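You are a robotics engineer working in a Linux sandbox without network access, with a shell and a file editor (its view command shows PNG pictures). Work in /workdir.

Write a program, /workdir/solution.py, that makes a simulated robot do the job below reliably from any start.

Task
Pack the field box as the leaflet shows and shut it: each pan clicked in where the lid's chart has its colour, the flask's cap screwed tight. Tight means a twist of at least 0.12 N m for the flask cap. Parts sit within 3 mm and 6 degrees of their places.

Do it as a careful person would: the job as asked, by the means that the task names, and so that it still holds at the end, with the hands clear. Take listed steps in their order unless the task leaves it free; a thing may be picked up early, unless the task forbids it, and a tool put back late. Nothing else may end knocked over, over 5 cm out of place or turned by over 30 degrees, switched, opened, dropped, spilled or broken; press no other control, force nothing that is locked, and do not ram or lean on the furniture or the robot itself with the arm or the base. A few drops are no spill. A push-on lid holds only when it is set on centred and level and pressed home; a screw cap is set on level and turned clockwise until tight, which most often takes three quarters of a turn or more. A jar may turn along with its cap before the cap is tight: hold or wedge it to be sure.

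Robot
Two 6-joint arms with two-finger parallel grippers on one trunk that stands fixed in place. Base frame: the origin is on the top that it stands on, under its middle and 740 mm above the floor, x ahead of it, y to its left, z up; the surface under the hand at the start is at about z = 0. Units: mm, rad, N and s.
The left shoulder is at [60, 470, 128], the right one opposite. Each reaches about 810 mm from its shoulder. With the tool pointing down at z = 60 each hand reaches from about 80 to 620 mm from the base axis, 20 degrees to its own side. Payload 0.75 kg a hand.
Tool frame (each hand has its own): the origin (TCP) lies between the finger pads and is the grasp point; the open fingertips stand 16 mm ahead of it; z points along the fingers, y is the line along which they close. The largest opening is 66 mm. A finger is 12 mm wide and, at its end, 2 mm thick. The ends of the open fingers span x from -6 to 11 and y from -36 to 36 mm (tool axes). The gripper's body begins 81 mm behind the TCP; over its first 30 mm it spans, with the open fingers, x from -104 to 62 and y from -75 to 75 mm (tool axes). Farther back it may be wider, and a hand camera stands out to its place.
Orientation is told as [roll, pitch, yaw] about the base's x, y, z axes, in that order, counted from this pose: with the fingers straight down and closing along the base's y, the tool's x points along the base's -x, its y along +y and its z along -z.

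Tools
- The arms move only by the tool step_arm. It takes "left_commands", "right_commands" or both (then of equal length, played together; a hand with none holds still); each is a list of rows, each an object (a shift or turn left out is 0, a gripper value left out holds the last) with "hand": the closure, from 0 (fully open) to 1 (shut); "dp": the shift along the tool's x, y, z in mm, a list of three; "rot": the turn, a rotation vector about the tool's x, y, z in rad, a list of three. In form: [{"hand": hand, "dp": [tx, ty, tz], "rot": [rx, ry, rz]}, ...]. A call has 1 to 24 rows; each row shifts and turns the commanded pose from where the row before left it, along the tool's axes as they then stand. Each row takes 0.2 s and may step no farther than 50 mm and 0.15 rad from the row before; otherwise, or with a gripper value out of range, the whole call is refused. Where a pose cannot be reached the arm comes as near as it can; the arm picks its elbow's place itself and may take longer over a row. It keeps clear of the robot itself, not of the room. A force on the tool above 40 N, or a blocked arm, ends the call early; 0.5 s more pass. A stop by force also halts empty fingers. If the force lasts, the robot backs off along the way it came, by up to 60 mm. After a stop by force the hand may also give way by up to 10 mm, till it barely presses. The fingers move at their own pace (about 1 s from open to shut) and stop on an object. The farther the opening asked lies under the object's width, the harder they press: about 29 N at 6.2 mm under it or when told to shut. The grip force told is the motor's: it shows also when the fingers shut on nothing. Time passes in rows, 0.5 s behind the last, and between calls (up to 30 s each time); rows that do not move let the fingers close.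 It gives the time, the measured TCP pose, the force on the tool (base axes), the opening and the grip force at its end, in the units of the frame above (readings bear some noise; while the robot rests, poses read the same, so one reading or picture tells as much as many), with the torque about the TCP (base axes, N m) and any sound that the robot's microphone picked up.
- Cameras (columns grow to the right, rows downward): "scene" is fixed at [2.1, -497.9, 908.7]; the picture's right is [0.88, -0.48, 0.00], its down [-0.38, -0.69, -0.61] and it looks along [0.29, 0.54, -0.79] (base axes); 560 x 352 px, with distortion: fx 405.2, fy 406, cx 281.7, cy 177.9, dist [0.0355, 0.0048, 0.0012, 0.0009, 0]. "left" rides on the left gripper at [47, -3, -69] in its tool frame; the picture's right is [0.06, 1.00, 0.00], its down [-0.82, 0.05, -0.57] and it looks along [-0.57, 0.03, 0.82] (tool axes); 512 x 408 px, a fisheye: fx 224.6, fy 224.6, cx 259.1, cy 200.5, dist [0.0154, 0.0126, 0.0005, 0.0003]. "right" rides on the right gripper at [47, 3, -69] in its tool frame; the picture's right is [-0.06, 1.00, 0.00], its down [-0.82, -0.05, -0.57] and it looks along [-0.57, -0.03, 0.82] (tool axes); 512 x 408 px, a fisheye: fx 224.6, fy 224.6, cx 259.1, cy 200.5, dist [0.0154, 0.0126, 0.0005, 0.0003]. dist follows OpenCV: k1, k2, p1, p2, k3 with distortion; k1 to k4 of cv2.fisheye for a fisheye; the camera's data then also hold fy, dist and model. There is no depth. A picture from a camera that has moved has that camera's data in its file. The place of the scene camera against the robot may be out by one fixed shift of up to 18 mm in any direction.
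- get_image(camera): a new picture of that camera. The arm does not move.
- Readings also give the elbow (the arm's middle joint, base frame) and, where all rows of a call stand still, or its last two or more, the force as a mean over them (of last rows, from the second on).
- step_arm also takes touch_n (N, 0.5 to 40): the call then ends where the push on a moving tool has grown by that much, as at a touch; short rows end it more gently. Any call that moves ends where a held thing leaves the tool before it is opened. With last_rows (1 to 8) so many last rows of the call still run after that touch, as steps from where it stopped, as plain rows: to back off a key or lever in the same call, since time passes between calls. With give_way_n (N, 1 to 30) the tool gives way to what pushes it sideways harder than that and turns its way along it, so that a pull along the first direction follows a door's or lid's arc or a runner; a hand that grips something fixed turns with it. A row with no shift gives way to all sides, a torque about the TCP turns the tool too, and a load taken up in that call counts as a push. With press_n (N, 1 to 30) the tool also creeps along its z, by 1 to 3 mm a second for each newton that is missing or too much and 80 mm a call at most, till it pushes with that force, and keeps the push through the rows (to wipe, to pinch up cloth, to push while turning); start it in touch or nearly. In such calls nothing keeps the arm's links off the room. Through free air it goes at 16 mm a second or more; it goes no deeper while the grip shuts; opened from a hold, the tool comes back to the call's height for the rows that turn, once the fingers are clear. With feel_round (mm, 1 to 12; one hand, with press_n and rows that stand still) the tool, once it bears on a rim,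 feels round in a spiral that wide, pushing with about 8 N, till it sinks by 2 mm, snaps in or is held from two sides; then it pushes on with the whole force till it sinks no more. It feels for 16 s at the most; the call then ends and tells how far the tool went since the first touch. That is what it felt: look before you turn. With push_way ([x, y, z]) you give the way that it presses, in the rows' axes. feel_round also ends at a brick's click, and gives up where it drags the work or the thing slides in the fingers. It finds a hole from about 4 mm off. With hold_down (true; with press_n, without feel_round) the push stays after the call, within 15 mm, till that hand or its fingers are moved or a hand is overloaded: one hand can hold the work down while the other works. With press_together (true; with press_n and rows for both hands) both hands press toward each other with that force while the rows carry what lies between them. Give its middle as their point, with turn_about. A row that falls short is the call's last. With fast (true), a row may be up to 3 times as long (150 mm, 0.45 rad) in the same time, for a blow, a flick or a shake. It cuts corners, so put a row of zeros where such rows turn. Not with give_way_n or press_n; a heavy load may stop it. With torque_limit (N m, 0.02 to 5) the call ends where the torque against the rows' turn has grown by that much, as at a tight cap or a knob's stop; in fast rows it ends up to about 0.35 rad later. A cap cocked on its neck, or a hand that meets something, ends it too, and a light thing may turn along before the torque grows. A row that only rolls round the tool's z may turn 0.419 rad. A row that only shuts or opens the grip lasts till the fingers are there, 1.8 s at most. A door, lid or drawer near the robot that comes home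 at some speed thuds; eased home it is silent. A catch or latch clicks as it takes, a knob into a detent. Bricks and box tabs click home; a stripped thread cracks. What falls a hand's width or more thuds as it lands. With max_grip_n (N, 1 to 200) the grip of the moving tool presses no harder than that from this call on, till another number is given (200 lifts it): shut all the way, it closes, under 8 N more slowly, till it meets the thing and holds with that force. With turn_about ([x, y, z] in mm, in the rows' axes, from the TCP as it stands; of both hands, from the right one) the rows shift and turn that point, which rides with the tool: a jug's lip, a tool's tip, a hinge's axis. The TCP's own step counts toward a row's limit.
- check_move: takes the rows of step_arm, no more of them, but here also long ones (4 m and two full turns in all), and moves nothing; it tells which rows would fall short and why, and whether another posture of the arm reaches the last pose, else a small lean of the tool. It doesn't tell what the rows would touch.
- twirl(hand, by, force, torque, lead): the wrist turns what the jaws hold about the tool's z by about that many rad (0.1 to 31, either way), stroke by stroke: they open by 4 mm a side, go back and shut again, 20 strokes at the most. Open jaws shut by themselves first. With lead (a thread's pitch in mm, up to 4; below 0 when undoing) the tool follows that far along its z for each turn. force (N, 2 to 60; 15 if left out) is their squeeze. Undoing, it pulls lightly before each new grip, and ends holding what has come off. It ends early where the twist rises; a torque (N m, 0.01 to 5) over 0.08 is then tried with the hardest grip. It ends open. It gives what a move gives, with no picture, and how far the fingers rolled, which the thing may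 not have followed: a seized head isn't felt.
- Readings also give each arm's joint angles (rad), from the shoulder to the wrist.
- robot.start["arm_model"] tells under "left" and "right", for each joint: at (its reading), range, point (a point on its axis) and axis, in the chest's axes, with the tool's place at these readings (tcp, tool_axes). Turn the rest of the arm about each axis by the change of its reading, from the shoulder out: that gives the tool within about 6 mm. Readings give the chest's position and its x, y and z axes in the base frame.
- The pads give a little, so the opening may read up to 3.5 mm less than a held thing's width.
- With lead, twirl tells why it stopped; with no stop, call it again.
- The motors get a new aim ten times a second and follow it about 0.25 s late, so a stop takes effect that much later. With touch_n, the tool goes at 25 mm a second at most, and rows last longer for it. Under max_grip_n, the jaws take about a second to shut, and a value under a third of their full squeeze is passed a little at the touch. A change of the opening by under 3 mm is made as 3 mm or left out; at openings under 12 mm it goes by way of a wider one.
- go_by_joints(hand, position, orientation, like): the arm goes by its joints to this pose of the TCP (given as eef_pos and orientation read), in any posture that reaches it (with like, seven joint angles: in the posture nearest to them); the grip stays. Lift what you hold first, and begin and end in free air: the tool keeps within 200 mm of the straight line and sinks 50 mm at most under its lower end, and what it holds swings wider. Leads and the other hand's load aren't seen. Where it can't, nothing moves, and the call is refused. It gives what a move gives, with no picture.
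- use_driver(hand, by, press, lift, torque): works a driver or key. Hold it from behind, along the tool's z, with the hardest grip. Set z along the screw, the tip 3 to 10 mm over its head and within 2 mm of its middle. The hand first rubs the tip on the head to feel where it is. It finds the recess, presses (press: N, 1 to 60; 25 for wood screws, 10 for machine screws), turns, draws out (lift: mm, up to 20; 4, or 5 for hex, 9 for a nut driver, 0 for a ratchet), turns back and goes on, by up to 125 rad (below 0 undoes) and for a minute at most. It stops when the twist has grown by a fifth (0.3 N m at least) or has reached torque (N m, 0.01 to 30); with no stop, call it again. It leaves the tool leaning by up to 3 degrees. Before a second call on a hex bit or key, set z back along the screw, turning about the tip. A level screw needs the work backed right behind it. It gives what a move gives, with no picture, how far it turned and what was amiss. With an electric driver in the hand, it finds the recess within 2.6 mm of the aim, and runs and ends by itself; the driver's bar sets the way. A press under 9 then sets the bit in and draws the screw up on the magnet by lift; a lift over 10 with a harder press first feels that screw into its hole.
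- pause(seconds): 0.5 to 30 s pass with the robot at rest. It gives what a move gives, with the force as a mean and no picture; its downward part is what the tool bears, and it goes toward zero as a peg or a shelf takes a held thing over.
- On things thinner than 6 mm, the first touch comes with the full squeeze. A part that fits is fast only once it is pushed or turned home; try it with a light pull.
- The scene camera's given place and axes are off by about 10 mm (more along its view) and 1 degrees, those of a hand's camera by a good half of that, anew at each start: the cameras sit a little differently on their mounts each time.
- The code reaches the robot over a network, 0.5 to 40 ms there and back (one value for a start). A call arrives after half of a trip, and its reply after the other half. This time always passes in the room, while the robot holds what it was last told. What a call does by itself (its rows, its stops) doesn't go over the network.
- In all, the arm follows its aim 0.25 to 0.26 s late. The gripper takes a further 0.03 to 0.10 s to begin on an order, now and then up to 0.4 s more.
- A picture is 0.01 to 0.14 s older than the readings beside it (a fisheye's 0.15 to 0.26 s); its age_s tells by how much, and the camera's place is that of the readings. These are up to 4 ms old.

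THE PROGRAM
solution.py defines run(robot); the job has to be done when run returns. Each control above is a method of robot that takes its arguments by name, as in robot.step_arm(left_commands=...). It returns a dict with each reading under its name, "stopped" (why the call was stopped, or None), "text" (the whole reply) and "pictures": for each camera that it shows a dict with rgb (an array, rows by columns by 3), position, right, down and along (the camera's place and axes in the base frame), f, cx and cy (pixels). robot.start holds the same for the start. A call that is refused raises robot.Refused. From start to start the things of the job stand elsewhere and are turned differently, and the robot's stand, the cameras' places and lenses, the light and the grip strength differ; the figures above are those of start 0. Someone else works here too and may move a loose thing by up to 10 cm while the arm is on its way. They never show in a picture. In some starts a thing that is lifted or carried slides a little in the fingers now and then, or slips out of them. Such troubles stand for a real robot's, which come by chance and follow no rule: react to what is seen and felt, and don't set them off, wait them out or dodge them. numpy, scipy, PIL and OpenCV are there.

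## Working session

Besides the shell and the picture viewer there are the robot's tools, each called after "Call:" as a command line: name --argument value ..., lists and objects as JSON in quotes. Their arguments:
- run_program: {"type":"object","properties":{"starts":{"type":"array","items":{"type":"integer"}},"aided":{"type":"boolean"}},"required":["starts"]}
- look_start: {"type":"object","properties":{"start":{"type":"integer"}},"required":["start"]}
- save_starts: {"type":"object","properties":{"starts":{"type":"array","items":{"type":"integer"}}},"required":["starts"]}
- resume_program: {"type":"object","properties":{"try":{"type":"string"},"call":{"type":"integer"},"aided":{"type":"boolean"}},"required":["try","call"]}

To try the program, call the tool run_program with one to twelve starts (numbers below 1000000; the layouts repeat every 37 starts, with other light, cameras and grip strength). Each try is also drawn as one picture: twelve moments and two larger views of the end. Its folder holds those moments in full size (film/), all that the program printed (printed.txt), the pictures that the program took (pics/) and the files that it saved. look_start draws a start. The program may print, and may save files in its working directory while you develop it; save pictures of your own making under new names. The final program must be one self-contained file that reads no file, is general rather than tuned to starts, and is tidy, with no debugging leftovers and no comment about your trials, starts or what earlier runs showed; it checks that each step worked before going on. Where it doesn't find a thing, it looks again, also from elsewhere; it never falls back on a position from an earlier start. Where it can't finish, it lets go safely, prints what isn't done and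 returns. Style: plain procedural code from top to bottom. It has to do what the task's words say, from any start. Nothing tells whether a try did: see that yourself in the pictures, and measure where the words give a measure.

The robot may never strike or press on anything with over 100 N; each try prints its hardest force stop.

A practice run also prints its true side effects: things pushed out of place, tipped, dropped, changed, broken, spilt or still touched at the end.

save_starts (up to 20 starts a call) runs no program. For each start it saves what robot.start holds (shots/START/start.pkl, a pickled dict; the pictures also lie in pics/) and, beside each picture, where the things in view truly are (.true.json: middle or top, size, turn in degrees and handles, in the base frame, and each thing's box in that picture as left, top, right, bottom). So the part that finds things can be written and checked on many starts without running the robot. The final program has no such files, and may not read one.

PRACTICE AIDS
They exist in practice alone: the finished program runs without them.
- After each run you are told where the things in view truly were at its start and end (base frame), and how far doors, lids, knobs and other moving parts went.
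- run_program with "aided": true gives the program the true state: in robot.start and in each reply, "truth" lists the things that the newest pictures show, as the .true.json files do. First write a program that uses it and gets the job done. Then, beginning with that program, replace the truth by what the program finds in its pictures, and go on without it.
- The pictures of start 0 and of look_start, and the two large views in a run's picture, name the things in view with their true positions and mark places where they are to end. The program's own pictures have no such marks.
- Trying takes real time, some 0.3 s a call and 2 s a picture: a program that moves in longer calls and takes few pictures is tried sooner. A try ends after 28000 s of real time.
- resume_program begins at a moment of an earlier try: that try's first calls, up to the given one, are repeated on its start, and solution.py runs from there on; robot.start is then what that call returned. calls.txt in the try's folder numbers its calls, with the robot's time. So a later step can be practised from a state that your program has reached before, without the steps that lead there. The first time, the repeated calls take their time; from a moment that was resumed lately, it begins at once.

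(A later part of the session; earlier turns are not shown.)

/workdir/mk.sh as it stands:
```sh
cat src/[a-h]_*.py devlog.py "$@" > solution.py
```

View /workdir/tmp/o.png

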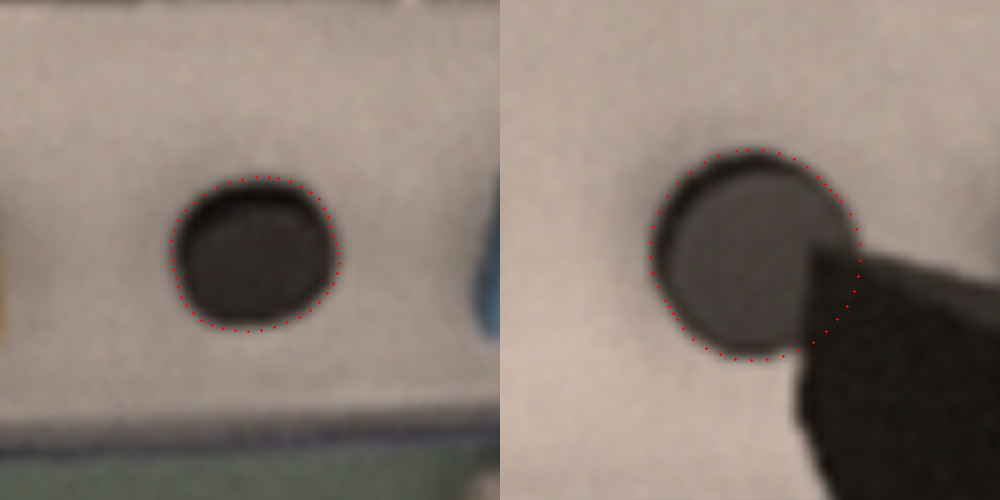

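```bash
cd /workdir && grep -l "search eraser 0.60" runs/0[45]*/log.txt; cat src/d_motion.py
```

```text
runs/045_start18/log.txt


# ------------------------------------------------------------------ moving

# About how far each soft joint trails its command, and how far it yields to a torque of 1 N m.
PLAY = np.array([3.5, 11, 8, 3, 3, 1.5]) * 1e-3
YIELD = np.array([13, 2.1, 2.4, 25, 15, 25]) * 1e-3
MOST_SAG, SHOULDER_SAG = 0.07, 0.019


def opening_of(hand):
    return W["reply"][hand + "_width"]


def force_on(hand):
    return np.array(W["reply"].get(hand + "_mean force") or W["reply"][hand + "_wrist_force"])


def holding(hand, q):
    """Where the joints have to be aimed to stay at these angles under the arm's weight."""
    return q + W[hand]["sag"] - [0, SHOULDER_SAG * np.sin(q[1] + CRANK), 0, 0, 0, 0]


def step(hand, rows, **options):
    """Plays rows on one hand, notes the sounds, and returns why the call stopped early, if it did."""
    try:
        W["reply"] = W["robot"].step_arm(**{hand + "_commands": rows}, **options)
    except W["robot"].Refused as refusal:
        raise Trouble("a move of the %s arm was refused: %s" % (hand, refusal))
    told = W["reply"]["text"].splitlines()
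    W["sounds"] += [line for line in told if line.startswith("heard")]
    stopped = W["reply"]["stopped"] or next((line for line in told if "short by" in line), None)
    heard = [line for line in told if line.startswith("heard")]  #dev
    if heard or stopped: note("step", heard, stopped)  #dev
    if stopped:
        W[hand]["aim"] = forward(SHOULDER[hand], holding(hand, read_joints(hand, W["reply"])))
        W[hand]["shy"] = min(6, W[hand]["shy"] + ("robot's body" in stopped))
    return stopped


def check_hold(hand):
    held = W[hand]["held"]
    if held and ("left the tool" in (W["reply"]["stopped"] or "") or opening_of(hand) < W[hand]["across"] / 2):
        W[hand]["held"] = None
        W["fallen"].add(held[0])
        mark_missing(held[0], tips(hand)[:3, 3])
        raise Trouble("the %s slipped out of the fingers" % held[0])


def aimed_joints(hand):
    return backward(SHOULDER[hand], W[hand]["aim"]) + offsets(hand)


def command(hand, angles, stride=45, rest=1, **options):
    """Aims the joints at a list of angles in turn. Returns why the arm stopped early, if it did."""
    moves, aim = [], W[hand]["aim"]
    for q in angles:
        here, aim = aim, forward(SHOULDER[hand], q - offsets(hand))
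        move = to_vector(TIP @ inv(here) @ aim @ inv(TIP))
        count = int(max(norm(move[:3]) / stride, norm(move[3:]) / 0.145)) + 1
        moves += [np.r_[turned(move[3:] * i / count).T @ move[:3], move[3:]] / count for i in range(count)]
    moves += [np.zeros(6)] * rest
    for batch in (moves[k:k + 24] for k in range(0, len(moves), 24)):
        stopped = step(hand, [{"dp": move[:3].tolist(), "rot": move[3:].tolist()} for move in batch], **options)
        if not stopped:
            W[hand]["aim"] = functools.reduce(np.matmul, map(from_vector, batch), W[hand]["aim"] @ inv(TIP)) @ TIP
        check_hold(hand)
        if stopped:
            return stopped
    return None


def move_through(hand, angles, learn=(0.4, 0.25), **options):
    """Takes the joints through a list of angles, with the lead that their sag and their play need.

    Both are learnt anew, by these shares, from where the joints come to rest.
    """
    sag, play, start = W[hand]["sag"], W[hand]["play"], joints(hand)
    ways = np.clip(wrap(np.diff([start, *angles], axis=0)) / 0.001, -1, 1)
    for k in range(1, len(ways)):
        ways[k] = np.where(ways[k] == 0, ways[k - 1], ways[k])
    stopped = command(hand, [holding(hand, q) for q in angles] + ways * play, **options)
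    if learn and not stopped:
        lack, went = wrap(angles[-1] - joints(hand)), wrap(joints(hand) - start)
        lack = np.where((abs(went) > 0.002) | (abs(lack) > 0.002), lack, 0)
        W[hand]["sag"] = np.clip(sag + learn[0] * lack, -MOST_SAG, MOST_SAG)
        W[hand]["play"] = np.clip(play + learn[1] * lack * ways[-1], 0.6 * PLAY, 1.7 * PLAY)
    return stopped


def move_to(hand, goal, **options):
    """Takes the fingertips straight to a pose nearby."""
    here = tips(hand)
    shift, turn = goal[:3, 3] - here[:3, 3], turn_of(goal[:3, :3] @ here[:3, :3].T)
    shares = np.linspace(0, 1, int(max(norm(shift) / 25, norm(turn) / 0.14)) + 2)[1:]
    return move_through(hand, [joints_for(hand, pose(turned(s * turn) @ here[:3, :3], here[:3, 3] + s * shift))
                               for s in shares], **options)


def miss_of(T, goal, point):
    return np.r_[apply(T, point) - apply(goal, point), turn_of(T[:3, :3] @ goal[:3, :3].T)]


def slopes_at(hand, point):
    """How a point of the hand shifts, and the hand turns, with each joint."""
    q = joints(hand)
    return np.stack([miss_of(pose_at(hand, q + d), tips(hand), point) / 1e-5 for d in np.eye(6) * 1e-5], 1)


def nudge(hand, goal, point=(0, 0, 0), **options):
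    """A small step that brings a point of the hand to its place at the goal pose.

    It is made with the joints that have least play, as long as the hand hardly tilts by that.
    """
    scales = np.array([0.2, 0.2, 0.8, 0.015, 0.015, 0.008])
    miss, slopes = miss_of(tips(hand), goal, point) / scales, slopes_at(hand, point) / scales[:, None]
    for used in ([3, 4, 5], [0, 3, 4, 5], [1, 3, 4, 5], [0, 1, 3, 4, 5]):
        change = np.zeros(6)
        change[used] = np.linalg.lstsq(slopes[:, used], -miss, rcond=None)[0]
        if abs(miss + slopes @ change).max() < 0.8 and abs(change).max() < 0.03:
            return move_through(hand, [joints(hand) + change], **options)
    return move_to(hand, goal, **options)


def settle(hand, goal, tolerance, point=(0, 0, 0), tries=6, headroom=1.0, dip=np.inf):
    """Nudges the hand until the point is within a sideways tolerance of its goal, or a little above it.

    A point that has sunk by more than `dip` is not drawn up again.
    """
    for left in range(tries, -1, -1):
        miss = miss_of(tips(hand), goal, point)
        note("  settle", miss * [1, 1, 1, 57.3, 57.3, 57.3], W[hand]["sag"][:3] * 1e3, W[hand]["play"][:3] * 1e3)  #dev
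        there = (norm(miss[:2]) < tolerance and abs(miss[2] - headroom) < max(1, tolerance) + headroom
                 and norm(miss[3:]) < 0.012 + 0.01 * tolerance)
        if there or miss[2] < -dip or not left or nudge(hand, goal, point):
            return


def bear(hand, force, point, stance):
    """Moves the aim so that a point of the hand, which rests on something, pushes down that much more.

    The joints that would twist the hand are steered back to the angles of `stance`.
    """
    torques = -slopes_at(hand, point)[2] * force / 1000
    drift = (joints(hand) - stance) * [1, 0, 0, 1, 0, 1]
    return command(hand, [aimed_joints(hand) + YIELD * torques - 0.8 * drift], stride=4, rest=2)


def lower(hand, goal, point=(0, 0, 0), limit=5.0):
    """Goes down to a pose until the hand is there or rests on something. Returns how far above it ends."""
    learnt, idle = {key: W[hand][key] for key in ("sag", "play")}, force_on(hand)[2]
    for _ in range(12):
        height = miss_of(tips(hand), goal, point)[2]
        if height < 0.3 or force_on(hand)[2] - idle > limit:
            break
        stopped = nudge(hand, raised(goal, max(-0.7, height - 5)), point, rest=2)
        note("  lower", miss_of(tips(hand), goal, point) * DEG, force_on(hand))  #dev
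        if stopped:
            break
    W[hand].update(learnt)
    return miss_of(tips(hand), goal, point)[2]


def relax(hand):
    """Takes the push off the hand where it stands."""
    middle, play = holding(hand, joints(hand)), 0.6 * W[hand]["play"]
    command(hand, [np.clip(aimed_joints(hand), middle - play, middle + play)])


def carried_points(hand):
    points, held = hand_points(opening_of(hand)), W[hand]["held"]
    if held:
        points = np.vstack([points, apply(held[1], part_points(held[0]))])
    return points


def back_off(hand, rise, solids):
    """Goes straight up, and then to where there is room."""
    above, points = raised(tips(hand), rise), carried_points(hand)
    gate = way_out(hand, above, points, solids, clearances(hand, [joints(hand)], points, solids)[0] - 1)[1]
    move_to(hand, above, rest=int(gate is None), learn=0)
    if gate is not None:
        move_to(hand, gate)


def path_to(hand, goal):
    return find_path(hand, joints(hand), joints_for(hand, goal), carried_points(hand), obstacles())


def follow(hand, path):
    """Takes the arm along a path, and checks that it has arrived."""
    if path:
        stopped = move_through(hand, path, learn=(0.8, 0))
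        if stopped or norm((tips(hand) - pose_at(hand, path[-1]))[:3, 3]) > 25:
            W[hand]["sag"] = np.zeros(6)
            W[hand]["aim"] = read_pose(hand, W["reply"])
            raise Trouble("the %s arm did not get where it should" % hand)


def travel(hand, goal, short=0):
    """Takes the fingertips to a pose through free air, or stops so far short of it."""
    path = path_to(hand, goal)
    if path is None:
        raise Trouble("there is no free way for the %s arm" % hand)
    while path and norm((pose_at(hand, path[-1]) - goal)[:3, 3]) < short:
        path.pop()
    follow(hand, path)


def set_fingers(hand, opening, **options):
    step(hand, [{"hand": float(np.clip(1 - opening / OPEN_WIDTH, 0, 1))}], **options)
```

```bash
cd /workdir && sh mk.sh && python3 -c "import ast;ast.parse(open('solution.py').read())" && grep -c "forced" solution.py; awk 'length>120 && !/#dev$/' src/*.py
```

```text
0
```

Call:
run_program --starts '[42,77,102]' --aided true

```text
start 42: the program ran to its end; ended at 1276 s after 888 calls; force stops 2, the hardest at 42 N; side effects: none; picture: runs/053_start42/film.png
truly, at the start (base frame, mm): field box middle [230.0, 40.0, 16.0], turned -12.0 degrees; white gouache tube middle [384.0, 227.0, 12.0], turned -87.0 degrees; water flask middle [349.0, -197.0, 18.0], turned -101.0 degrees; pocket sponge middle [319.0, -344.0, 15.0], turned -96.0 degrees; pink eraser middle [384.0, 282.0, 12.0], turned 0.0 degrees; pocket brush middle [167.0, -237.0, 18.0], turned -101.0 degrees; mixing insert middle [241.0, -252.0, 10.0], turned -101.0 degrees; lemon pan middle [195.0, 295.0, 11.0], turned 127.0 degrees; tangerine pan middle [300.0, 282.0, 11.0], turned -86.0 degrees; vermilion pan middle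 [112.0, 316.0, 7.0], turned -9.0 degrees; opera pan middle [384.0, 338.0, 11.0], turned -96.0 degrees; mauve pan middle [300.0, 394.0, 11.0], turned -84.0 degrees; azure pan middle [300.0, 226.0, 11.0], turned -89.0 degrees; lagoon pan middle [216.0, 394.0, 11.0], turned -94.0 degrees; leaf green pan middle [300.0, 338.0, 11.0], turned -82.0 degrees; earth brown pan middle [384.0, 394.0, 11.0], turned -87.0 degrees
truly, at the end (base frame, mm): field box middle [230.0, 41.0, 16.0], turned -13.0 degrees; white gouache tube middle [291.0, 56.0, 13.0], turned -14.0 degrees; water flask middle [341.0, 59.0, 19.0], turned -104.0 degrees; pocket sponge middle [329.0, 6.0, 16.0], turned -13.0 degrees; pink eraser middle [300.0, -30.0, 13.0], turned -13.0 degrees; pocket brush middle [176.0, 0.0, 15.0], turned -13.0 degrees; mixing insert middle [189.0, 65.0, 24.0], turned -13.0 degrees; lemon pan middle [142.0, 103.0, 12.0], turned -13.0 degrees; tangerine pan middle [168.0, 97.0, 12.0], turned 167.0 degrees; vermilion pan middle [194.0, 91.0, 12.0], turned -13.0 degrees; opera pan middle [220.0, 85.0, 12.0], turned 167.0 degrees; mauve pan middle [247.0, 79.0, 12.0], turned 167.0 degrees; azure pan middle [130.0, 54.0, 12.0], turned 167.0 degrees; lagoon pan middle [157.0, 48.0, 12.0], turned 167.0 degrees; leaf green pan middle [183.0, 42.0, 12.0], turned 167.0 degrees; earth brown pan middle [209.0, 36.0, 12.0], turned 167.0 degrees
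black pan: the black pan does not go into its place
black pan: the fingers did not get round the black pan
cap: the left arm did not get where it should
The box is packed and shut.

start 77: the program ran to its end; ended at 1013 s after 718 calls; force stops 0; side effects: none; picture: runs/053_start77/film.png
truly, at the start (base frame, mm): field box middle [271.0, 19.0, 16.0], turned -12.0 degrees; white gouache tube middle [384.0, 227.0, 12.0], turned -87.0 degrees; water flask middle [375.0, -194.0, 18.0], turned -87.0 degrees; pocket sponge middle [383.0, -344.0, 15.0], turned -82.0 degrees; pink eraser middle [384.0, 282.0, 12.0], turned 0.0 degrees; pocket brush middle [209.0, -278.0, 18.0], turned -87.0 degrees; mixing insert middle [284.0, -274.0, 10.0], turned -87.0 degrees; lemon pan middle [103.0, 297.0, 7.0], turned -150.0 degrees; tangerine pan middle [300.0, 282.0, 11.0], turned -86.0 degrees; vermilion pan middle [223.0, 295.0, 11.0], turned -81.0 degrees; opera pan middle [384.0, 338.0, 11.0], turned -96.0 degrees; mauve pan middle [300.0, 394.0, 11.0], turned -84.0 degrees; azure pan middle [300.0, 226.0, 11.0], turned -89.0 degrees; lagoon pan middle [216.0, 394.0, 11.0], turned -94.0 degrees; leaf green pan middle [300.0, 338.0, 11.0], turned -82.0 degrees; earth brown pan middle [384.0, 394.0, 11.0], turned -87.0 degrees
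truly, at the end (base frame, mm): field box middle [272.0, 19.0, 16.0], turned -11.0 degrees; white gouache tube middle [332.0, 33.0, 13.0], turned -13.0 degrees; water flask middle [382.0, 40.0, 19.0], turned -103.0 degrees; pocket sponge middle [372.0, -14.0, 16.0], turned -12.0 degrees; pink eraser middle [345.0, -51.0, 13.0], turned -12.0 degrees; pocket brush middle [218.0, -24.0, 15.0], turned -11.0 degrees; mixing insert middle [230.0, 43.0, 24.0], turned -12.0 degrees; lemon pan middle [182.0, 78.0, 12.0], turned -12.0 degrees; tangerine pan middle [208.0, 73.0, 12.0], turned 169.0 degrees; vermilion pan middle [235.0, 67.0, 12.0], turned 169.0 degrees; opera pan middle [261.0, 62.0, 12.0], turned 168.0 degrees; mauve pan middle [288.0, 57.0, 12.0], turned 169.0 degrees; azure pan middle [172.0, 29.0, 12.0], turned 168.0 degrees; lagoon pan middle [198.0, 24.0, 12.0], turned 169.0 degrees; leaf green pan middle [225.0, 18.0, 12.0], turned 169.0 degrees; earth brown pan middle [251.0, 13.0, 12.0], turned 169.0 degrees
The box is packed and shut.

start 102: the program ran to its end; ended at 1003 s after 752 calls; force stops 0; side effects: none; picture: runs/053_start102/film.png
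truly, at the start (base frame, mm): field box middle [216.0, 43.0, 16.0], turned -172.0 degrees; white gouache tube middle [384.0, 227.0, 12.0], turned -87.0 degrees; water flask middle [353.0, -139.0, 18.0], turned -90.0 degrees; pocket sponge middle [354.0, -289.0, 15.0], turned -85.0 degrees; pink eraser middle [384.0, 282.0, 12.0], turned 0.0 degrees; pocket brush middle [183.0, -215.0, 18.0], turned -90.0 degrees; mixing insert middle [259.0, -214.0, 10.0], turned -90.0 degrees; lemon pan middle [94.0, 297.0, 7.0], turned -49.0 degrees; tangerine pan middle [300.0, 282.0, 11.0], turned -86.0 degrees; vermilion pan middle [216.0, 338.0, 11.0], turned -91.0 degrees; opera pan middle [384.0, 338.0, 11.0], turned -96.0 degrees; mauve pan middle [300.0, 394.0, 11.0], turned -84.0 degrees; azure pan middle [300.0, 226.0, 11.0], turned -89.0 degrees; lagoon pan middle [216.0, 394.0, 11.0], turned -94.0 degrees; leaf green pan middle [300.0, 338.0, 11.0], turned -82.0 degrees; earth brown pan middle [384.0, 394.0, 11.0], turned -87.0 degrees
truly, at the end (base frame, mm): field box middle [220.0, 42.0, 16.0], turned -173.0 degrees; white gouache tube middle [168.0, 8.0, 13.0], turned -175.0 degrees; water flask middle [122.0, -12.0, 19.0], turned 5.0 degrees; pocket sponge middle [115.0, 41.0, 16.0], turned 7.0 degrees; pink eraser middle [130.0, 86.0, 13.0], turned 7.0 degrees; pocket brush middle [259.0, 99.0, 15.0], turned -173.0 degrees; mixing insert middle [268.0, 32.0, 24.0], turned 7.0 degrees; tangerine pan middle [297.0, 11.0, 12.0], turned -173.0 degrees; vermilion pan middle [270.0, 8.0, 12.0], turned -174.0 degrees; opera pan middle [244.0, 5.0, 12.0], turned -174.0 degrees; mauve pan middle [217.0, 1.0, 12.0], turned -173.0 degrees; azure pan middle [318.0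, 64.0, 12.0], turned -173.0 degrees; lagoon pan middle [291.0, 61.0, 12.0], turned -173.0 degrees; leaf green pan middle [265.0, 57.0, 12.0], turned -173.0 degrees; earth brown pan middle [238.0, 54.0, 12.0], turned -173.0 degrees; lamp black pan middle [211.0, 51.0, 12.0], turned 7.0 degrees
The box is packed and shut.
```

```bash
cd /workdir; ls runs | tail -4; awk '/===== black pan/,/===== sponge/' runs/053_start42/log.txt | grep -vE "settle|  turn|  box" | cut -c1-200 | head -170
```

```text
052_start65
053_start102
053_start42
053_start77
 475.4 ===== black pan
 475.4 plan black pan 8.48 8.48 ('left', 22) [ 0.    3.03  6.25  1.93 -1.93  0.52] None
 479.1 path 132 0.00 [20. 20.]
 513.0 look 63 left [118.73 262.77  46.94]
 513.0 seen black pan 0.92 (array([ 1.1 , -3.79, -3.32]), np.float64(0.0)) None
 516.2 closed 30.70 32.90
 518.0 path 99 2.19 [20. 20.]
 540.0 look 64 left [232.52  89.76 206.92]
 542.2 look 65 left [237.7   25.2   59.84]
 542.2 held 1.00 [-0.04  0.77  1.96 -0.35  0.    0.48]
 546.5 look 66 left [238.    25.13  19.84]
 546.5 held 1.00 [ 0.04 -0.03 -0.11 -0.03 -0.08 -0.09]
 546.5 hover [-0.44  1.18  9.92  0.03  0.41  0.71] [0.02 2.29 4.46] None
 553.5   lower [ 1.07 -0.01  8.88  0.01 -0.35  0.34] [-5.83 16.28 27.54]
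 554.5 look 67 left [237.86  25.02  19.79]
 554.5 held 1.00 [ 0.01 -0.   -0.08 -0.   -0.05  0.  ]
 554.5 hover [-0.41  0.93  9.84  0.1   0.1   0.32] [0.02 2.29 4.54] None
 555.6 look 68 left [237.98  24.96  19.86]
 555.6 held 1.00 [-0.    0.01  0.06  0.02  0.02 -0.01]
 555.6 hover [-0.28  0.94 10.02 -0.1  -0.03  0.5 ] [0.02 2.29 4.48] None
 558.9 step [] stopped in row 2 (left hand): the force on the tool passed its limit at 40 N (the readings are from after the stop); the commanded pose is now the measured one
 560.0   lower [ 0.86 -0.24  9.19  0.16  0.72  0.77] [-2.51  6.16 12.81]
 561.5   press [ 0.18 -0.   -0.23  0.19 -0.26  0.37] [-1.71  2.15 21.69]
 562.9   press [ 0.39 -0.04 -0.46  0.48 -0.6   0.45] [-0.96  1.94 25.99]
 564.0   press [ 0.46 -0.09 -0.49  0.34 -0.81  0.56] [-0.68  1.08 28.46]
 564.9 look 69 left [238.06  24.72  19.34]
 564.9 held 1.00 [ 0.01  0.    0.01  0.   -0.06  0.02]
 564.9 hover [-0.03  1.13  9.68 -0.14  0.3   1.59] [0.02 2.28 4.47] None
 566.1 look 70 left [237.6   25.19  19.13]
 566.1 held 1.00 [-0.02 -0.01 -0.03 -0.    0.07 -0.01]
 566.1 hover [-0.96  0.16  9.18 -0.32  0.5   2.08] [0.02 2.29 4.5 ] None
 573.2   lower [ 0.26  1.08  7.63  1.26 -0.32  1.61] [-7.82 18.77 25.26]
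 574.3   lower [ 0.46  0.55  7.96  0.61 -0.03  2.42] [-0.31  6.79 30.45]
 575.2 look 71 left [237.79  24.74  18.77]
 575.2 held 1.00 [-0.    0.   -0.03 -0.    0.05 -0.01]
 575.2 hover [ 0.22  1.04  8.86 -0.    0.76  2.8 ] [0.02 2.29 4.53] None
 576.4 look 72 left [238.29  24.44  18.63]
 576.4 held 1.00 [ 0.   -0.    0.01 -0.02 -0.06  0.02]
 576.4 hover [1.19 1.89 8.81 0.21 0.62 3.3 ] [0.03 2.29 4.52] None
 583.5   lower [ 0.38 -1.03  7.62  0.61 -0.2   1.17] [-2.65  6.67 32.79]
 584.6   lower [ 0.34 -1.03  7.63  0.63 -0.09  1.17] [-2.    6.57 33.76]
 585.6 look 73 left [237.23  24.8   18.31]
 585.6 held 1.00 [-0.01  0.01  0.01  0.02  0.02  0.  ]
 585.6 hover [-0.05  0.32  8.6   0.05  0.85  1.68] [0.03 2.28 4.51] None
 586.8 look 74 left [237.54  24.44  18.2 ]
 586.8 held 1.00 [ 0.02 -0.01  0.01 -0.01 -0.05 -0.03]
 586.8 hover [-0.57  1.29  8.44  0.11  1.03  2.56] [0.02 2.28 4.5 ] None
 591.8 step [] stopped in row 2 (left hand): the force on the tool passed its limit at 42 N (the readings are from after the stop); the commanded pose is now the measured one
 592.9   lower [0.92 0.78 7.76 0.43 0.03 1.44] [ 2.95 -1.28 17.58]
 594.5   press [ 0.1   0.17 -0.39  0.06 -0.82 -0.3 ] [ 1.23  0.03 23.11]
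 595.6   press [ 0.15 -0.   -0.41 -0.11 -0.97 -0.21] [ 1.44 -0.34 27.1 ]
 596.6 look 75 left [237.2   25.07  18.03]
 596.6 held 1.00 [-0.02  0.01  0.05  0.    0.06  0.03]
 596.6 hover [-0.33  0.22  8.35  0.9   0.63  1.24] [0.03 2.28 4.45] None
 597.8 look 76 left [237.29  24.92  18.02]
 597.8 held 1.00 [ 0.02  0.   -0.02 -0.   -0.05 -0.02]
 597.8 hover [ 0.57 -0.3   8.29  0.74  0.59  1.67] [0.02 2.27 4.47] None
 604.8   lower [-0.69 -0.17  7.28  0.42 -0.87  0.92] [-2.54  3.43 16.1 ]
 605.9   lower [-0.77 -0.37  7.43  0.26 -0.37  1.24] [-1.22  1.77 16.38]
 607.1   lower [-0.77 -0.47  7.53  0.26 -0.37  1.24] [-5.13  7.14 14.58]
 608.2   lower [-0.69 -0.28  7.28  0.42 -0.87  0.98] [-4.43  5.81 15.91]
 609.4   lower [-0.72 -0.46  7.42  0.29 -0.49  1.21] [-2.79  3.84 14.94]
 610.5   lower [-0.62 -0.46  7.42  0.29 -0.49  1.21] [-5.28  7.27 14.53]
 611.6   lower [-0.49 -0.39  7.18  0.51 -0.88  1.21] [-1.9   1.49 16.91]
 612.8   lower [-0.81 -0.3   7.35  0.77 -0.28  1.12] [-6.74  9.39 11.37]
 613.9   lower [-0.81 -0.2   7.35  0.77 -0.28  1.12] [-1.06  0.31 15.99]
 615.1   lower [-0.76 -0.17  7.34  0.85 -0.41  1.07] [-4.57  4.27 15.53]
 616.2   lower [-0.76 -0.17  7.24  0.85 -0.41  1.07] [-4.65  4.74 14.03]
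 617.4   lower [-0.61 -0.13  7.09  0.97 -0.84  1.01] [-1.89  0.56 17.51]
 618.9   press [ 0.29  0.04 -0.26  0.16 -0.55  0.03] [-3.04  1.47 22.89]
 620.0   press [ 0.39 -0.01 -0.29  0.01 -0.81  0.08] [-2.96  1.21 26.51]
 621.0 look 77 left [237.57  25.22  17.44]
 621.0 held 1.00 [-0.02 -0.   -0.01 -0.    0.1  -0.04]
 621.0 hover [-0.58  0.37  7.6   1.6   1.63  1.27] [0.03 2.28 4.48] None
 622.2 look 78 left [237.77  25.09  17.31]
 622.2 held 1.00 [ 0.    0.    0.    0.01 -0.04  0.03]
 622.2 hover [-0.48  0.62  7.5   1.89  1.72  1.7 ] [0.03 2.28 4.48] None
 629.2   lower [ 0.17  0.39  7.49  0.56 -0.27  1.2 ] [-3.98  7.93 14.72]
 630.3   lower [ 0.17  0.39  7.49  0.56 -0.27  1.2 ] [-3.93  8.11 14.81]
 631.5   lower [ 0.17  0.29  7.49  0.56 -0.27  1.2 ] [-3.89  7.82 14.98]
 632.6   lower [ 0.17  0.29  7.49  0.56 -0.27  1.2 ] [-3.9   7.84 14.9 ]
 633.8   lower [ 0.17  0.28  7.49  0.56 -0.27  1.26] [-3.71  7.88 15.05]
 634.9   lower [ 0.17  0.28  7.49  0.56 -0.27  1.26] [-3.92  7.71 15.04]
 636.1   lower [ 0.17  0.28  7.59  0.56 -0.27  1.26] [-3.66  7.46 14.87]
 637.2   lower [ 0.17  0.28  7.59  0.56 -0.27  1.26] [-3.98  7.65 14.8 ]
 638.3   lower [ 0.17  0.28  7.59  0.56 -0.27  1.26] [-3.92  7.63 14.89]
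 639.5   lower [ 0.17  0.28  7.59  0.56 -0.27  1.26] [-3.81  7.67 14.82]
 640.6   lower [ 0.17  0.28  7.59  0.56 -0.27  1.26] [-3.38  7.52 14.9 ]
 641.8   lower [ 0.17  0.28  7.59  0.56 -0.27  1.26] [-3.81  7.53 15.21]
 643.3   press [ 0.02  0.03 -0.11  0.09 -0.07 -0.06] [-4.31  6.88 23.08]
 644.4   press [ 0.13  0.08 -0.34  0.28 -0.39  0.03] [-3.71  6.07 26.43]
 645.4 look 79 left [237.61  25.15  17.89]
 645.4 held 1.00 [ 0.02  0.01  0.09 -0.01 -0.08  0.08]
 645.4 hover [-0.31  0.12  8.26  0.54  0.97  1.46] [0.02 2.26 4.39] None
 646.5 TROUBLE black pan the black pan does not go into its place
 652.5 look 80 left [185.12 -56.08  52.65]
 652.5 held 1.00 [-0.02 -0.03  0.1  -0.    0.02  0.02]
 654.9   lower [2.38 8.24 1.68 1.38 0.63 2.87] [-1.3   5.05  7.37]
 659.4 plan black pan 0.19 0.19 ('left', 1) [-0.   -3.5   6.    2.22  2.22  0.  ] None
 667.0 look 81 left [170.03 -53.73  41.73]
 667.0 seen black pan 0.98 (array([ 2.98, -0.06, -3.08]), np.float64(0.0)) None
 674.9 TROUBLE black pan the fingers did not get round the black pan
 678.5 plan black pan 0.35 0.35 ('right', 0) [ 0.    3.5   6.    2.22 -2.22 -0.  ] None
 678.5 path 6 0.00 [20. 20.]
 689.8 look 82 right [184.42 -43.47  48.11]
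 689.8 seen black pan 1.00 (array([ 0.13,  2.91, -0.05]), np.float64(0.0)) None
 695.0 closed 30.70 33.20
 696.9 look 83 right [182.67 -45.36  47.26]
 701.2 look 84 right [240.27  22.86  60.07]
 701.2 held 1.00 [ 0.01 -0.23  1.91  1.62 -0.1  -0.32]
 705.4 look 85 right [241.3   26.04  16.3 ]
 705.4 held 1.00 [ 0.02 -0.67 -1.18 -0.94 -0.18  0.13]
 705.4 hover [-1.06 -0.07  4.88 -1.08 -0.29  0.2 ] [-0.02  4.43  5.77] None
 712.5   lower [-0.15 -0.25 -0.4  -0.32  0.26  0.08] [2.7  6.72 0.04]
 714.0   press [-0.05  0.05 -0.19  0.31 -0.25 -0.15] [2.24 5.25 3.26]
 715.5   press [-0.03  0.07 -0.28  0.35 -0.32 -0.14] [3.02 7.74 6.15]
 717.1   press [ 0.05  0.11 -0.39  0.47 -0.35 -0.14] [ 2.35  7.35 10.38]
 718.6   press [ 0.03  0.15 -0.5   0.58 -0.37 -0.13] [ 3.07  8.28 15.66]
 720.1   press [-0.09  0.03 -0.95  0.63 -0.15 -0.19] [ 3.95 10.53 21.72]
 721.5   press [-0.    0.16 -1.16  0.73 -0.17 -0.07] [ 3.8  11.74 25.82]
 722.6   press [-0.05  0.06 -1.23  0.7  -0.28 -0.01] [ 4.14 10.95 25.74]
 723.8   press [-0.05  0.06 -1.33  0.7  -0.27 -0.01] [ 3.13 10.39 27.07]
 724.7 look 86 right [240.79  24.59  12.82]
 724.7 held 1.00 [-0.    0.17 -0.13 -0.15  0.01  0.15]
 724.7 hover [ 0.42  0.36  1.2  -0.18  0.3   0.04] [-0.    4.25  5.91] None
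 730.3   lower [-1.81  0.75  5.03  0.11  0.17  0.01] [2.41 6.81 1.01]
 731.4   lower [-1.04  1.13  4.68  0.09 -0.35  0.25] [-1.58 -3.13  3.5 ]
 732.6   lower [-1.11  1.35  4.57 -0.05 -0.62 -0.09] [-2.4  -4.95  7.34]
 734.1   press [ 0.05  0.07 -0.16 -0.15 -0.08  0.22] [-2.42 -5.42 15.41]
 735.6   press [-0.05 -0.04 -0.26 -0.15 -0.08  0.23] [-2.41 -4.53 21.23]
 737.2 step ['heard: snap'] None
 737.2   press [-0.31 -0.05 -1.29 -0.13  0.04  0.24] [-1.36 -1.16 27.23]
 741.4 look 87 right [237.74  26.99  59.46]
 741.4 after black pan 1.00 [-0.07  0.46 -3.08 -2.1   0.06 -0.3 ] None
 741.4 ===== flask
 741.4 plan flask 2.52 2.52 ('right', 9) [-3.45  0.    9.09  3.13 -0.    0.27] None
 749.3 look 88 right [ 345.23 -200.99   72.22]
 749.3 seen flask 0.99 (array([-0.17, -3.31, -2.29]), np.float64(0.0)) ([349.0, -197.0, 18.0], -101.0, 0, [4.0, 31.0], array([ 169.71, -206.11,   18.  ]))
 753.1 closed 40.60 32.80
 756.4 look 89 right [373.22 -87.13  83.24]
 758.3 look 90 right [341.01  51.77  72.91]
 758.3 held 0.97 [-0.18  0.04  1.3   0.06 -0.36  0.38]
 762.6 look 91 right [342.44  51.79  24.36]
 762.6 held 0.95 [-0.19 -0.2   0.34 -0.29  0.49  0.25]
 762.6 hover [ 0.35 -0.02 12.55  0.01  0.66  0.18] [-3.22  0.16  8.15] ([341.0, 60.0, 30.0], -103.0, 1, [16.0, 44.0], array([104.11,  42.51,  30.  ]))
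 766.9   lower [ 0.49  0.26  3.59 -0.18  0.39 -0.22] [-1.28 -2.48  0.98]
 768.0   lower [ 0.55  0.41  1.2  -0.3   0.43 -0.1 ] [-2.12 -3.8   3.69]
 769.2   lower [ 0.68  0.32  1.1  -0.53  0.5  -0.03] [-4.84 -7.24  2.96]
 770.3   lower [ 0.73  0.46  1.31  0.19 -0.16  0.05] [4.48 8.17 2.21]
 771.5   lower [ 0.72  0.36  1.01  0.19 -0.16  0.06] [-2.73 -4.57  3.39]
 772.6   lower [ 0.72  0.46  1.01  0.19 -0.16  0.06] [0.71 1.06 7.3 ]
 773.5 look 92 right [342.68  51.33  14.28]
 773.5 held 0.99 [ 0.02  0.07 -0.15  0.22 -0.01  0.06]
 773.5 hover [-0.17 -0.14  0.49  0.22  0.22  0.3 ] [-3.24  0.12  8.3 ] ([341.0, 60.0, 20.0], -103.0, 1, [6.0, 33.0], array([103.88,  43.48,  20.  ]))
 777.7 look 93 right [342.34  54.66  74.33]
 777.7 after flask 0.99 [ 0.15  0.21 -0.33  0.58 -0.42 -0.1 ] ([341.0, 60.0, 19.0], -103.0, 0, [5.0, 32.0], array([103.88,  43.48,  19.  ]))
 777.7 ===== cap
 777.7 plan cap 0.64 0.64 ('right', 15) [-3.45  0.    3.59  3.13 -0.    0.27] None
 808.0 look 94 right [ 323.22 -275.42   59.93]
 808.0 seen cap 0.99 (array([ 3.44, -3.22, -0.3 ]), np.float64(0.0)) None
 813.3 closed 35.20 33.60
 817.0 look 95 right [377.77 -80.77  89.28]
 821.4 look 96 right [340.03  53.54  82.71]
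 821.4 held 1.00 [-0.38 -0.05 -0.43  0.25  1.54  0.08]
 825.6 look 97 right [341.89  52.81  42.14]
 825.6 held 0.91 [ 0.04  0.03  0.4   0.34 -0.16 -0.18]
 825.6 hover [ 0.02  0.3  12.14 -0.06  0.47 -0.21] [-2.89  0.04  2.02] None
 826.9   lower [ 0.14 -0.91  2.51 -0.34  0.1  -0.06] [ 4.51  8.56 -0.73]
 828.1   lower [ 0.04 -1.11  0.27 -0.2   0.44  0.04] [-3.05 -5.45 -0.16]
 829.0 look 98 right [342.8   52.37  32.23]
```

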